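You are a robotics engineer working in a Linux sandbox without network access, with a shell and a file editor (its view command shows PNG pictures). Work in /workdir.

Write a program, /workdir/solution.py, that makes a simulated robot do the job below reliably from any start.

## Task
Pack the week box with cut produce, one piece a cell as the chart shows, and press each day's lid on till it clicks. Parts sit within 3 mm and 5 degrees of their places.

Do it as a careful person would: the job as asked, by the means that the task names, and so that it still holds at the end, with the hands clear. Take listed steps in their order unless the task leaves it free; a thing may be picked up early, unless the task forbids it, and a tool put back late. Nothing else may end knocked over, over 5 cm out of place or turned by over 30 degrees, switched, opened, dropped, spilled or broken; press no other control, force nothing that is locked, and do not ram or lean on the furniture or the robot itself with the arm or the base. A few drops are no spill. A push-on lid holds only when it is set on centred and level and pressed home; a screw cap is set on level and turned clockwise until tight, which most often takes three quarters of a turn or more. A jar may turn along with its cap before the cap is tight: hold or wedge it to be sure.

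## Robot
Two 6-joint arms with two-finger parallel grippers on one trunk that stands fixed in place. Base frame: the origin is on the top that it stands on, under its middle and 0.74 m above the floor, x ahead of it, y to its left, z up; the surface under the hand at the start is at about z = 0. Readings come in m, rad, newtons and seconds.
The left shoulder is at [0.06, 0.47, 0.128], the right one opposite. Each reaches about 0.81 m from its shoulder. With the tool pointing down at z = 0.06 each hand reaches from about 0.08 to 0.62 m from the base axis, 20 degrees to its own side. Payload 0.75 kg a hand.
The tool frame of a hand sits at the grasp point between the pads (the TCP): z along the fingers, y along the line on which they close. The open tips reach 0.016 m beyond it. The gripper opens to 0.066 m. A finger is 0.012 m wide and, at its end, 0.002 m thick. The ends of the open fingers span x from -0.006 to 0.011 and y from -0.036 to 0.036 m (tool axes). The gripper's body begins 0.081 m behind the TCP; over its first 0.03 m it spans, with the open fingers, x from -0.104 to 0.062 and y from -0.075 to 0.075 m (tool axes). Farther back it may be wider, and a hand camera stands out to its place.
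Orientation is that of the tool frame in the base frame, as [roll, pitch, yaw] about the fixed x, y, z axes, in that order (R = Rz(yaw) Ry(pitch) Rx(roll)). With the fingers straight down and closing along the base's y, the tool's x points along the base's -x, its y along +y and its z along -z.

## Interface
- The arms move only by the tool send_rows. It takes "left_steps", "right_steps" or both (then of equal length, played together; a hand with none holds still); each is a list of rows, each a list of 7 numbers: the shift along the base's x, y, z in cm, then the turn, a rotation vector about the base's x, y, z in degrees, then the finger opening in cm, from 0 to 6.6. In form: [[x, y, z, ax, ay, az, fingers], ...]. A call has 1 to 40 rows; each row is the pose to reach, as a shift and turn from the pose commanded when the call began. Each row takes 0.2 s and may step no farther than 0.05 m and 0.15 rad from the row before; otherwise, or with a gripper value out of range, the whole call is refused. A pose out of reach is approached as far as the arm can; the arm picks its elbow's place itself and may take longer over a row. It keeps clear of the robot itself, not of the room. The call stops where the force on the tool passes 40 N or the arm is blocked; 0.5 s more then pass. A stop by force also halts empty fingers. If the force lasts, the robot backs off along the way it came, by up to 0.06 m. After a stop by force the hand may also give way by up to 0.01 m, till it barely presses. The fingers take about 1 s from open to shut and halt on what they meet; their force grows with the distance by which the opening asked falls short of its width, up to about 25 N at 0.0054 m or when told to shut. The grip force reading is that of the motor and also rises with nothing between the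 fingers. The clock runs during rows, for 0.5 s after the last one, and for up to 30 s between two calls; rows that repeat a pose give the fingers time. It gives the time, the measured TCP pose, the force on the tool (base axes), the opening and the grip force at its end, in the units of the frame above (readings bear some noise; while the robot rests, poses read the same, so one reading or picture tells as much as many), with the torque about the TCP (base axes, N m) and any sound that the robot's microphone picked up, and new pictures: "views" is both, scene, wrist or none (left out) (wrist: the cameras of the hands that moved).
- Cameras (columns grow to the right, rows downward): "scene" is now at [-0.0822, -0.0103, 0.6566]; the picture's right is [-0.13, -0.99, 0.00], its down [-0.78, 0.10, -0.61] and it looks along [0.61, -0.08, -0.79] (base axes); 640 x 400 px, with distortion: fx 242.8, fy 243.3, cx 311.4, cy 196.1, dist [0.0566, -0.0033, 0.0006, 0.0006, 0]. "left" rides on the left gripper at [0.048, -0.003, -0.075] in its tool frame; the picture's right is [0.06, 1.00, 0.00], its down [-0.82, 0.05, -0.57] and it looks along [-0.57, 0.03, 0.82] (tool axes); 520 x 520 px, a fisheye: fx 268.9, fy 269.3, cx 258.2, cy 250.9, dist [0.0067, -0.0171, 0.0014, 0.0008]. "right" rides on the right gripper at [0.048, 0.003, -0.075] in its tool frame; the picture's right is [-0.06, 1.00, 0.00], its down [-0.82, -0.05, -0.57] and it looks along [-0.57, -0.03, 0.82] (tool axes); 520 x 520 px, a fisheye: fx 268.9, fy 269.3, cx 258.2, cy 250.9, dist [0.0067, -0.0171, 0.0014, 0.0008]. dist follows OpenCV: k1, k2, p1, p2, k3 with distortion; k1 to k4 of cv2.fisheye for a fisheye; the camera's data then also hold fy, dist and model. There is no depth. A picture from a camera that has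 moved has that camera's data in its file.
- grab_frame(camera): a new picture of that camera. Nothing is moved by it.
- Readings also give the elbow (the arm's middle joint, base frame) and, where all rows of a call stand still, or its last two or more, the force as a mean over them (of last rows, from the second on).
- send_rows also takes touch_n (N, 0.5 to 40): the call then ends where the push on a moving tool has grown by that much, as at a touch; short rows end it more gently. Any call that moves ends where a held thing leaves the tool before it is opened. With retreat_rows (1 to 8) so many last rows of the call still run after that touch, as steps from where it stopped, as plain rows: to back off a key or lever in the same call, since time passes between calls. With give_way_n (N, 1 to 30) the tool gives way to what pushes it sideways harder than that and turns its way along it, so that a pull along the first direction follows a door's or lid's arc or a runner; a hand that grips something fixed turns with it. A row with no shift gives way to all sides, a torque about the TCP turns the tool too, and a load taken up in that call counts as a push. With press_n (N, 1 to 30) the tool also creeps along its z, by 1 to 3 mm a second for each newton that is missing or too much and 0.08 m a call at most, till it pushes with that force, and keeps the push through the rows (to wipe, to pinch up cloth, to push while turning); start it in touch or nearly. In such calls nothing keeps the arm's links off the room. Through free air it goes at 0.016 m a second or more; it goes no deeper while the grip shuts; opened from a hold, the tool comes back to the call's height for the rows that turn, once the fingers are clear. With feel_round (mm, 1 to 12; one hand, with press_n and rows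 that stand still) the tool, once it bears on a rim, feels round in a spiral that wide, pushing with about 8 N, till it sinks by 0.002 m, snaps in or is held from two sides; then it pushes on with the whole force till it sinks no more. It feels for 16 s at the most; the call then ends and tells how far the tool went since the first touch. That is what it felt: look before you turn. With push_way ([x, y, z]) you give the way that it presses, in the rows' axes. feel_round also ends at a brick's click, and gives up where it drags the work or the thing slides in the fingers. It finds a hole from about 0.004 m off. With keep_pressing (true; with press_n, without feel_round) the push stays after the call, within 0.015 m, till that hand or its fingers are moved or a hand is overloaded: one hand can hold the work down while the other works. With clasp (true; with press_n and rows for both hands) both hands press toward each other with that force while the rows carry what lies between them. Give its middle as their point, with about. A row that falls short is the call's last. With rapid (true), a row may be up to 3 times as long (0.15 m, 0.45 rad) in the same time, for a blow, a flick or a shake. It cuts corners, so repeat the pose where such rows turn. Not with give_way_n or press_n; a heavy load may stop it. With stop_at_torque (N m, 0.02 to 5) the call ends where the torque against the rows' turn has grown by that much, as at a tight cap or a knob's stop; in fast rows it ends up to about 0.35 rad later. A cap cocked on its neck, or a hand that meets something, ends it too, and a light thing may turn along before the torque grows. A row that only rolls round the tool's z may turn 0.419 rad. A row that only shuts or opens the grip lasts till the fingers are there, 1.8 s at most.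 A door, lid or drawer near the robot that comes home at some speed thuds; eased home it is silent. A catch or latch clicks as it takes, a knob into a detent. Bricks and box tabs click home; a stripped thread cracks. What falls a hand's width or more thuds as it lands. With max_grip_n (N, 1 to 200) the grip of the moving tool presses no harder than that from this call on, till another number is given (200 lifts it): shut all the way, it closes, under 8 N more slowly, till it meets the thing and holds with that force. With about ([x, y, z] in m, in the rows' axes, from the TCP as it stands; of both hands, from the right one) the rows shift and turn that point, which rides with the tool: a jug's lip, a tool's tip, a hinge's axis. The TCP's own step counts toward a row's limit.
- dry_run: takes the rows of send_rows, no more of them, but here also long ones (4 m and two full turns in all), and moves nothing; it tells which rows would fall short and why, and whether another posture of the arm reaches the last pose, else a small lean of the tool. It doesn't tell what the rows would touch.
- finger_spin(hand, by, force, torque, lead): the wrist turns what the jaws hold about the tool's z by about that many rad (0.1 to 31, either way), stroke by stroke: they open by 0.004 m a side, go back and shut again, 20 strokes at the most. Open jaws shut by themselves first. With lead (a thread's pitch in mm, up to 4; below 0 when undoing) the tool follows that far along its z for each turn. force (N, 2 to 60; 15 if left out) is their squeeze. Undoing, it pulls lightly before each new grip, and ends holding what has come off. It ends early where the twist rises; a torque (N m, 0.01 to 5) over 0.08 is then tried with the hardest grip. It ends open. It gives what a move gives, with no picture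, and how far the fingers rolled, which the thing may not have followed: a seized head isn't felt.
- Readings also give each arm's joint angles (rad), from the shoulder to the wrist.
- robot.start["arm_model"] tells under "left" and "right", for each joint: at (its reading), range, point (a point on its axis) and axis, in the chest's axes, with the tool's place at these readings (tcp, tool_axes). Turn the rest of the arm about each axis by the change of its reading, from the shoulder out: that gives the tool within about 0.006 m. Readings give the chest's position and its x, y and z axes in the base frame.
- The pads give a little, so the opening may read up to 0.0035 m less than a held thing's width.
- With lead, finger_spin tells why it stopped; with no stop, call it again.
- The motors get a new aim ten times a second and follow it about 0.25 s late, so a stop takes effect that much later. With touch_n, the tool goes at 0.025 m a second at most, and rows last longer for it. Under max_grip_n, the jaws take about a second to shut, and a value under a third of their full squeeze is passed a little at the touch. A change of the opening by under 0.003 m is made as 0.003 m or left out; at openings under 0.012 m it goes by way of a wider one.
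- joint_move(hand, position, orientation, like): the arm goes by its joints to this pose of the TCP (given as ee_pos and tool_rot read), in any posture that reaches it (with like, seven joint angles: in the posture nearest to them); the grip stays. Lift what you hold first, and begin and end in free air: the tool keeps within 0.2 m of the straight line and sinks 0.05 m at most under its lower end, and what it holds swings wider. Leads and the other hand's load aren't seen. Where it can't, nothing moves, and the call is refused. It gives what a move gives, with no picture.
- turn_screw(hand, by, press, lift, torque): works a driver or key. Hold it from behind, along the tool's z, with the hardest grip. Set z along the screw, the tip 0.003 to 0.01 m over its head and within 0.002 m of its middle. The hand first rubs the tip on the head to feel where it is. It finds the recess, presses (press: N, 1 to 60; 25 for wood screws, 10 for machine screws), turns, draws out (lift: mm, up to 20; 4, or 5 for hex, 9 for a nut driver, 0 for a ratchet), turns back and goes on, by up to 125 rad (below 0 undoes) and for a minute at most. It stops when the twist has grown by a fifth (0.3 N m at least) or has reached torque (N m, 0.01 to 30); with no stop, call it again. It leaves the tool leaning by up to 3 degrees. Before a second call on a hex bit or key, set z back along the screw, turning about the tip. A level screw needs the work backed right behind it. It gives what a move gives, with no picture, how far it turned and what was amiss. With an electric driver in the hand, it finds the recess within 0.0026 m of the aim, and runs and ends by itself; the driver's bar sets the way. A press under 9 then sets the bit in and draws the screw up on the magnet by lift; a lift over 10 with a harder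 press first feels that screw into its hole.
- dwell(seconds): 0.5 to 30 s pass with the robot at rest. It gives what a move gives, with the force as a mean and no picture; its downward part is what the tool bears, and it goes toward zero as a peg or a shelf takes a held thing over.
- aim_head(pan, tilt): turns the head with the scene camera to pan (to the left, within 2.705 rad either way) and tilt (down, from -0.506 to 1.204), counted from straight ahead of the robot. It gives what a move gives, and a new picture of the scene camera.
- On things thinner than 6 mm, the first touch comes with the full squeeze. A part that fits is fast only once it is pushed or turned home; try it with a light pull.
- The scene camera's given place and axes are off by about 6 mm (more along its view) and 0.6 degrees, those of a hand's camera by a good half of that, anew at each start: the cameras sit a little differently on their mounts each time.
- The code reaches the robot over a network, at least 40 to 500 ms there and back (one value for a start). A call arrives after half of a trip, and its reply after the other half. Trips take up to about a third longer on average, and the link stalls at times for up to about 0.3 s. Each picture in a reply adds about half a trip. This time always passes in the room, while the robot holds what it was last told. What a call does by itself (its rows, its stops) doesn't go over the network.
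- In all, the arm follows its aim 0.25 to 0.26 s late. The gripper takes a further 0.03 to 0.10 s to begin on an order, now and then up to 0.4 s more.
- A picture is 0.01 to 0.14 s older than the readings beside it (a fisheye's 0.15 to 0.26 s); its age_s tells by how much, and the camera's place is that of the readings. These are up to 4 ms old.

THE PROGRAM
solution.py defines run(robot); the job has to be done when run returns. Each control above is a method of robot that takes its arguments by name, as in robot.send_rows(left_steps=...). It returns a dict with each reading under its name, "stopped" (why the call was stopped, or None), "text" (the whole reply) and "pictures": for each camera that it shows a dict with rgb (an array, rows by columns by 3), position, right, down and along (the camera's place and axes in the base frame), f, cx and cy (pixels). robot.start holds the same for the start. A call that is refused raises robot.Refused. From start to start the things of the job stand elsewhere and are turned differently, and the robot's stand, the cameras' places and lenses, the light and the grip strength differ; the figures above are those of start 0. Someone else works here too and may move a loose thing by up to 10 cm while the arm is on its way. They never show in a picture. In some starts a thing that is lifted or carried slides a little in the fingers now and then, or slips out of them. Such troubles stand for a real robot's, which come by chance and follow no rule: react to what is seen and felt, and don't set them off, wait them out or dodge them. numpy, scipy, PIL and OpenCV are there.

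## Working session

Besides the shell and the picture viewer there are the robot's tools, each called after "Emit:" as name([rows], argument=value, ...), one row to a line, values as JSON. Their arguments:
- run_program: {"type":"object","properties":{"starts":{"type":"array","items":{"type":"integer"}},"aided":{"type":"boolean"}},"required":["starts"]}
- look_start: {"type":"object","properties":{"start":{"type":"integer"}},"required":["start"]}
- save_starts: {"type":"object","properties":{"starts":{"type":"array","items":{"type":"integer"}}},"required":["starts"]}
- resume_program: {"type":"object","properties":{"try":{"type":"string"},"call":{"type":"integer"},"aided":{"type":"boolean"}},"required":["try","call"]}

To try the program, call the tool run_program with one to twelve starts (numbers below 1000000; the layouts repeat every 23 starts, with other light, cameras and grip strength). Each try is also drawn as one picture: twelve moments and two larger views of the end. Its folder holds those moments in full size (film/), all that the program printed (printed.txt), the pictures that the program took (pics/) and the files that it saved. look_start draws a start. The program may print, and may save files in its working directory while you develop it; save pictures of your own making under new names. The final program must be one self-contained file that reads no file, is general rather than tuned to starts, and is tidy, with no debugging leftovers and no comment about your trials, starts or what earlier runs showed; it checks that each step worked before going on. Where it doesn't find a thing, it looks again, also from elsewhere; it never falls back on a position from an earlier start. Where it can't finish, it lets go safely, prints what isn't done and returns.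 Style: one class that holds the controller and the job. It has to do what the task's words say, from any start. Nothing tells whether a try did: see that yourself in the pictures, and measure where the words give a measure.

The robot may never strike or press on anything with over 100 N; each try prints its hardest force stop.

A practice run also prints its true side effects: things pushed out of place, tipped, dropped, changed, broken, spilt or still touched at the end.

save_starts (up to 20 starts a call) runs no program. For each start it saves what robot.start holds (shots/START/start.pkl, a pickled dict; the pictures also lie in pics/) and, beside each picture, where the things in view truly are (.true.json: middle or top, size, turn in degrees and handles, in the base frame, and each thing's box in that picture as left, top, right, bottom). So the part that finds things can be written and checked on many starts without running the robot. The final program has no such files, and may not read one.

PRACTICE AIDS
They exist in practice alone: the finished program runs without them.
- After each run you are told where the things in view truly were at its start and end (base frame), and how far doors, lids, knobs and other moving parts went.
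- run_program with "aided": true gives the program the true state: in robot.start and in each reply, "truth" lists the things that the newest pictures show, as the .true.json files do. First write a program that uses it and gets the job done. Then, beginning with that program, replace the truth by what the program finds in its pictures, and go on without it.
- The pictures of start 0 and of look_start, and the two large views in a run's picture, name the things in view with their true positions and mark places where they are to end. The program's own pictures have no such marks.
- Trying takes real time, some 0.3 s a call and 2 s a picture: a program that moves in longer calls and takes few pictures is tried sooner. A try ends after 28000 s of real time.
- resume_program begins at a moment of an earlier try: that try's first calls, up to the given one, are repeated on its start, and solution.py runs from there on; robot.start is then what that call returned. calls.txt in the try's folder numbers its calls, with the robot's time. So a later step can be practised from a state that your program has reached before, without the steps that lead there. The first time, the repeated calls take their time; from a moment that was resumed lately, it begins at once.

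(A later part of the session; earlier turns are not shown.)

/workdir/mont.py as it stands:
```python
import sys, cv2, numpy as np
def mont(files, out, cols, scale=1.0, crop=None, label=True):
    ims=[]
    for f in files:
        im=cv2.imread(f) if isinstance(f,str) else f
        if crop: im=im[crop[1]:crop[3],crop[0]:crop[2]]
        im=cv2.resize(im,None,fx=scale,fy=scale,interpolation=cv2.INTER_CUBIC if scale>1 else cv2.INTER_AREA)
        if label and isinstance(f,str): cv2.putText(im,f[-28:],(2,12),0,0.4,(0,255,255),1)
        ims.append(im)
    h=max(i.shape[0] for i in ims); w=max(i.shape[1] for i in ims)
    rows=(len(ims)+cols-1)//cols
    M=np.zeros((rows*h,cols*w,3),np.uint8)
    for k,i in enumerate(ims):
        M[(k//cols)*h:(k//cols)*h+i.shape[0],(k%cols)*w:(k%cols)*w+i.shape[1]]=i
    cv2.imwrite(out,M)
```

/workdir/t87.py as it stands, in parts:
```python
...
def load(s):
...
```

```bash
cd /workdir && grep -n "def \|^class " solution.py | head -150; grep -n -i "click" solution.py
```

```text
105:class Setback(Exception):
109:class GiveUp(Exception):
115:def pose(rotation=np.eye(3), position=(0, 0, 0)):
121:def turn(vector):
125:def twist(six):
130:def flat(x, y, yaw, z=0.0):
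134:def shifted(frame, x=0.0, y=0.0, z=0.0):
138:def apply(frame, points):
142:def inverse(frame):
146:def difference(a, b):
151:def distance(a, b):
156:def waypoints(start, goal, step, angle):
164:def yaw_of(frame):
168:def wrap(angle, period=2 * np.pi):
172:def orthonormal(columns):
177:def updated(state, doubt, own, values, covariance):
184:def hand_pose(position, heading, tilt=0.0):
189:def drawn_back(frame, z):
194:def at_height(frame, z):
198:def forward(arm, angles):
210:def backward(arm, goal, seed):
225:def make_view(picture, frame=None):
244:def lens(view, points):
261:def project(view, points):
265:def sample(image, pixels):
271:def plane_points(bounds, step, z=0.0):
277:def hide(view, points):
284:def ramp(values, low, high):
288:def in_view(view, points):
292:def hue_and_saturation(rgb):
297:def day_colours(rgb):
306:def scan(view, images, templates, bounds, step, frames, reach):
323:def inside(points, bounds, margin=0.0):
328:def balanced(plus, minus):
336:def edge(start, end, darker, step=0.004):
343:def rectangle(bounds, z, outward, corner, y=0.0, step=0.004):
352:def day_y(day):
356:def box_edges(closed):
370:def lid_edges(y=0.0, z=0.0):
375:def finger_lines(opening, side, z):
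382:def finger_edges(opening):
392:def seek_edges(view, image, mask, model, frame, span):
422:def align(view, parts, place, mean, covariance, spans, guess=None):
455:def agreement(view, part, frame):
461:def scan_for_box(view, around, reach, yaws, closed=()):
486:def piece_shapes():
491:    def ball(x, y, z, sweep, fullness=1.0):
495:    def rod(*ends):
498:    def resting(points, turned):
502:    def lying(kind, points, turned, symmetry, grip_height, held_width=None, is_round=False, rolls=0, colour=None):
535:def produce_colours(rgb):
547:def feature_maps(view):
570:def piece_probes(view, shape, frame):
584:def match_scores(view, shape, frame, shifts):
598:def match_piece(views, shape, frames, reach):
607:def fit_piece(views, shape, place, reach):
613:def refine_piece(views, piece):
618:def best_piece(views, shapes, place, reach):
623:def shapes_of(kind):
627:def find_pieces(view, places, shapes):
641:def overlap(*pieces):
647:def distinct(pieces):
658:def scan_for_tray(view, around, reach, box):
675:def fit_tray(view, guess):
684:def lid_colour(view, day):
693:def scan_for_lid(view, day, around, reach, yaws):
704:def fit_lid(view, mask, guess, doubt, spans):
713:def find_lid(view, day, around, reach, turns):
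729:def scan_for_chart(view, around, reach, yaws):
744:def icon_detail(rgb):
750:def chart_icons():
765:def read_icons(view, chart):
779:def gripper_points(opening):
788:def depth_in_cell(heading, width, off_centre):
794:class WeekBoxJob:
797:    def __init__(self, robot):
819:    def make_arm(self, hand):
834:    def read_pose(self, hand):
838:    def read_angles(self, hand):
843:    def offsets(self, hand):
846:    def where(self, hand):
850:    def width(self, hand):
854:    def command_for(arm, angles):
860:    def posture(self, hand, goal, margin=0.018):
885:    def call(self, control, **arguments):
894:    def send(self, hand, commands, **options):
913:    def move(self, hand, *goals, step=0.03, opening=None, free=True, **options):
941:    def anchor(self, hand):
951:    def lower(self, hand, goal, beyond=0.0):
963:    def settle(self, hand, goal, within=0.0015, tries=5):
973:    def travel(self, hand, *goals, height=TRAVEL_HEIGHT, **options):
984:    def park(self, hand):
989:    def make_way_for(self, hand):
992:    def bearing(self, hand, place):
997:    def nearer_hand(self, place):
1000:    def within_reach(self, hand, goal):
1009:    def clear_of_robot(self, hand, goal):
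1014:    def set_fingers(self, hand, opening, rows=6, **options):
1019:    def let_go(self, hand, opening):
1023:    def rise(self, hand, height=TRAVEL_HEIGHT):
1030:    def free_hands(self):
1039:    def box(self):
1042:    def hand_view(self, hand):
1058:    def fit_box(self, view, spans, guess=None, moved=False):
1071:        def camera(values):
1087:    def keep_fit(self, view, fit):
1090:    def fit_fingers(self, hand, views):
1107:    def check_box(self, hand, follow=True):
1111:        def good(fit):
1114:        def fit_afresh(values, box):
1140:    def calibrate(self, hand):
1157:    def head_views(self):
1164:    def find_things(self):
1190:    def chart_views(self):
1199:    def read_chart(self, head_view):
1214:    def card_foot(self):
1217:    def check_tray(self, view, reach=0.12):
1227:    def floor_at(self, places):
1233:    def places_near(self, centre, reach):
1241:    def wanted(self, kind):
1245:    def missing(self):
1250:    def remember(self, found):
1256:    def note_piece(self, piece):
1260:    def forget(self, piece):
1264:    def dismiss(self, piece):
1269:    def overlook(self, hand, centre, heading, height):
1275:    def survey_tray(self):
1286:    def search_round(self, bounds):
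1291:    def search_pieces(self, thorough):
1312:    def likely_shapes(self):
1315:    def is_new(self, view, piece):
1327:    def least_score(self, piece):
1341:    def look_round(self, hand, place):
1350:    def examine(self, hand, piece):
1370:    def shows_packed(self, view, cell):
1376:    def look_at_piece(self, grasp):
1398:    def terrain(self, without=None):
1402:        def raise_to(heights, points, z):
1406:        def corners(frame, bounds, margin=0.0):
1426:    def crowding(self, terrain, goal, opening):
1434:    def strain(self, hand, goal, heading, tilt, above):
1441:    def grasps(self, hand, piece):
1453:    def grasp(self, hand, piece, terrain, play, turned, tilt, height):
1472:    def cell_frame(self, cell):
1476:    def way_into(self, cell, hand, tilt, points):
1490:    def hand_overs(self, cell, hand, piece):
1509:    def plan(self, cell, piece, hands=HANDS):
1532:    def pick(self, grasp):
1565:    def presence(self, hand, piece):
1568:    def holds(self, grasp):
811:        self.clicked = False    # whether the lid in the fingers has been heard to go home
886:        """Uses one of the robot's controls, and listens for a lid's click."""
891:        self.clicked |= any(sound in str(reply.get("heard")) for sound in ("snap", "click"))
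1800:            if not self.clicked:
1802:            if self.clicked or distance(goal, self.where(hand)) < 0.0015:
1806:        """Carries the lid to its column and presses it on until it clicks."""
1815:                if self.clicked or self.reading[hand + "_contact_force"][2] > LID_PUSH:
1819:            if self.clicked:
1822:        raise Setback(f"{DAYS[grasp.day]}'s lid doesn't click")
1829:        self.clicked = False
1834:            if not self.clicked:
1847:        """Looks whether a lid is on its seat. One that has clicked holds the box, and is never lifted again."""
1856:        print(f"{DAYS[day]}'s lid has clicked, but isn't seen on its seat.")
```

```bash
cd /workdir && cat > vm.py <<'E'
# the last hand picture, before the lids, that looks into Monday's middle cell
import sys,glob,os,json,cv2,numpy as np
from mont import mont
num=lambda f:int(os.path.basename(f).split('_')[0])
out=[]
for d in sorted(glob.glob('runs/041*')):
    fs=sorted(glob.glob(d+'/pics/*_right.png'),key=num)
    ll=max(num(f) for f in glob.glob(d+'/pics/*_left.png'))
    late=[f for f in fs if num(f)>ll]
    J=lambda f:json.load(open(f[:-4]+'.json'))
    P=[np.array(J(f)['position']) for f in late]
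    k=next(i for i in range(len(late)-2) if P[i][2]>P[i+1][2]+.02>P[i+2][2]+.035 and np.linalg.norm((P[i+1]-P[i+2])[:2])<.03 and P[i+2][2]<.155)
    j=J(late[k+3]); a=np.array(j['along']); p=np.array(j['position'])
    aim=p+a*(0.075-p[2])/a[2]; aim[2]=0.03
    best=None
    for f in sorted(glob.glob(d+'/pics/*_right.png')+glob.glob(d+'/pics/*_left.png'),key=num):
        if num(f)>=num(late[k]): break
        j=J(f); p=np.array(j['position']); v=aim-p; r=np.linalg.norm(v); v/=r
        if v@np.array(j['along'])>.80 and v[2]<-.86 and r<.26 and v@np.array(j['down'])<.15: best=f
    out.append(best)
mont(out,'/tmp/vm.png',4,0.8,(10,0,510,400))
E
python3 vm.py
```

```text
Traceback (most recent call last):
  File "/workdir/vm.py", line 21, in <module>
    mont(out,'/tmp/vm.png',4,0.8,(10,0,510,400))
    ~~~~^^^^^^^^^^^^^^^^^^^^^^^^^^^^^^^^^^^^^^^^
  File "/workdir/mont.py", line 6, in mont
    if crop: im=im[crop[1]:crop[3],crop[0]:crop[2]]
                ~~^^^^^^^^^^^^^^^^^^^^^^^^^^^^^^^^^
TypeError: 'NoneType' object is not subscriptable
```

View /tmp/vm.png

```text
The path /tmp/vm.png does not exist. Please provide a valid path.
```

```bash
cd /workdir && sed -i 's/>.80 and v\[2\]<-.86 and r<.26 and v@np.array(j\[.down.\])<.15/>.70 and v[2]<-.80 and r<.30 and v@np.array(j["down"])<.3/' vm.py && sed -i 's/    out.append(best)/    print(d,aim.round(3),best); out+=[best] if best else []/' vm.py && python3 vm.py
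```

```text
runs/041_start1010 [ 0.378 -0.027  0.03 ] runs/041_start1010/pics/191_right.png
runs/041_start1011 [0.339 0.005 0.03 ] runs/041_start1011/pics/103_left.png
runs/041_start1012 [ 0.386 -0.034  0.03 ] runs/041_start1012/pics/103_left.png
runs/041_start1013 [ 0.422 -0.035  0.03 ] runs/041_start1013/pics/133_left.png
runs/041_start1014 [ 0.314 -0.027  0.03 ] runs/041_start1014/pics/104_left.png
runs/041_start1015 [ 0.384 -0.026  0.03 ] runs/041_start1015/pics/158_left.png
runs/041_start1016 [ 0.352 -0.04   0.03 ] runs/041_start1016/pics/106_left.png
runs/041_start1017 [ 0.321 -0.028  0.03 ] runs/041_start1017/pics/126_left.png
runs/041_start1018 [ 0.407 -0.03   0.03 ] runs/041_start1018/pics/110_left.png
runs/041_start1019 [ 0.38  -0.038  0.03 ] runs/041_start1019/pics/154_left.png
runs/041_start1020 [ 0.367 -0.018  0.03 ] runs/041_start1020/pics/110_left.png
runs/041_start1021 [ 0.396 -0.121  0.03 ] runs/041_start1021/pics/184_right.png
```

```bash
cd /workdir && sed -i 's/aim\[2\]=0.03/aim[2]=0.03; aim[0]-=0.049/' vm.py && python3 vm.py
```

```text
runs/041_start1010 [ 0.329 -0.027  0.03 ] runs/041_start1010/pics/115_left.png
runs/041_start1011 [0.29  0.005 0.03 ] runs/041_start1011/pics/103_left.png
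runs/041_start1012 [ 0.337 -0.034  0.03 ] runs/041_start1012/pics/148_left.png
runs/041_start1013 [ 0.373 -0.035  0.03 ] runs/041_start1013/pics/171_left.png
runs/041_start1014 [ 0.265 -0.027  0.03 ] runs/041_start1014/pics/104_left.png
runs/041_start1015 [ 0.335 -0.026  0.03 ] runs/041_start1015/pics/087_left.png
runs/041_start1016 [ 0.303 -0.04   0.03 ] runs/041_start1016/pics/128_left.png
runs/041_start1017 [ 0.272 -0.028  0.03 ] runs/041_start1017/pics/126_left.png
runs/041_start1018 [ 0.358 -0.03   0.03 ] runs/041_start1018/pics/101_left.png
runs/041_start1019 [ 0.331 -0.038  0.03 ] runs/041_start1019/pics/154_left.png
runs/041_start1020 [ 0.318 -0.018  0.03 ] runs/041_start1020/pics/110_left.png
runs/041_start1021 [ 0.347 -0.121  0.03 ] runs/041_start1021/pics/127_right.png
```

View /tmp/vm.png

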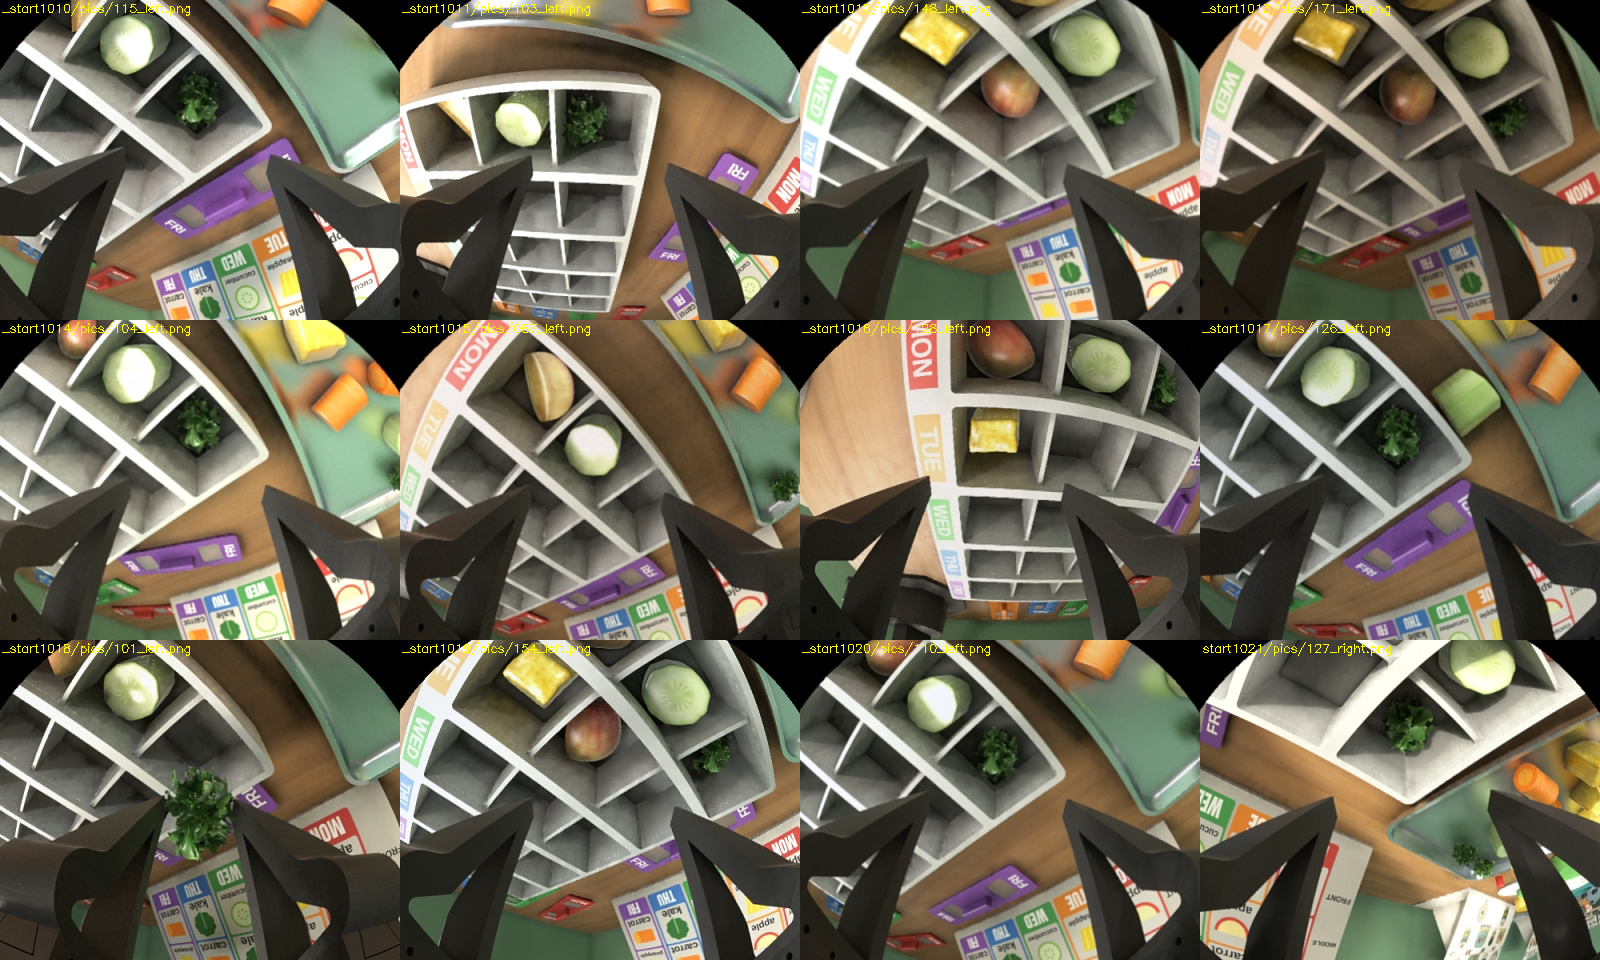

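```bash
cd /workdir && for s in $(seq 1010 1021); do cmp solution.py runs/041_start$s/solution.py || echo differs $s; done; python3 -m py_compile solution.py && echo compiles; grep -n -E "^import|^from" solution.py; echo ---; grep -n -i -E "open\(|imread|imwrite|pickle|json|truth|debug|trial|earlier|np\.save|np\.load|sleep" solution.py; echo ---; grep -n "print(" solution.py; sed -n 1,20p solution.py; tail -45 solution.py
```

```text
compiles
11:from contextlib import suppress
12:from itertools import product
13:from types import SimpleNamespace
15:import cv2
16:import numpy as np
17:from scipy.linalg import block_diag
18:from scipy.spatial.transform import Rotation
---
---
1856:        print(f"{DAYS[day]}'s lid has clicked, but isn't seen on its seat.")
1867:                print(f"Setback: {setback}.")
1904:                print(f"Giving up: {reason}.")
1908:        print("Not done: " + ", ".join(undone) + "." if undone else "The box is packed and all its lids are on.")
"""Packs the week box as its chart shows and presses each day's lid on.

The arms' readings are some millimetres and degrees off, so the program calibrates both arms and
hand cameras against the box, and goes on doing so with each picture. Every thing is looked at from
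nearby just before it is taken. Neither arm spans both the whole tray and the whole box: where no
one hand can do a transfer, the piece is set down on a free spot of the tray for the other hand.

Units are m and rad. A pose is a 4 x 4 matrix in the base frame. A hand's pose is that of the point
between its fingertips, with the tool's axes.
"""
from contextlib import suppress
from itertools import product
from types import SimpleNamespace

import cv2
import numpy as np
from scipy.linalg import block_diag
from scipy.spatial.transform import Rotation

rad = np.radians
        raise GiveUp(f"{tries} setbacks in a row")

    def prepare(self):
        head_view = self.find_things()
        self.calibrate("right")
        self.read_chart(head_view)
        self.calibrate("left")
        self.survey_tray()

    def pack(self):
        self.persist(3, self.prepare)
        for _ in range(4 * len(self.chart)):
            if self.packed != self.chart.keys():
                self.persist(12, self.pack_next)

    def is_ready(self, day):
        """Whether a day's cells hold their pieces, and no stray one that couldn't be got out."""
        has_stray = self.packed != self.chart.keys() and any(
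            inside(apply(inverse(self.seat(day)), goal[:3, 3]), LID_OUTLINE) for goal in self.failed)
        return all((day, row) in self.packed for row in range(len(ROWS))) and not has_stray

    def close_days(self):
        for day in filter(self.is_ready, range(len(DAYS))):
            self.persist(8, self.close, day)

    def clear_hands(self):
        for hand in HANDS:
            self.persist(3, self.park, hand)

    def run(self):
        for hand in HANDS:
            self.anchor(hand)
        for stage in (self.pack, self.close_days, self.clear_hands):
            try:
                stage()
            except GiveUp as reason:
                print(f"Giving up: {reason}.")
        undone = [f"{DAYS[day]}'s {ROWS[row]} cell"
                  for day, row in np.ndindex(len(DAYS), len(ROWS)) if (day, row) not in self.packed]
        undone += [f"{name}'s lid" for day, name in enumerate(DAYS) if day not in self.closed]
        print("Not done: " + ", ".join(undone) + "." if undone else "The box is packed and all its lids are on.")


def run(robot):
    WeekBoxJob(robot).run()
```

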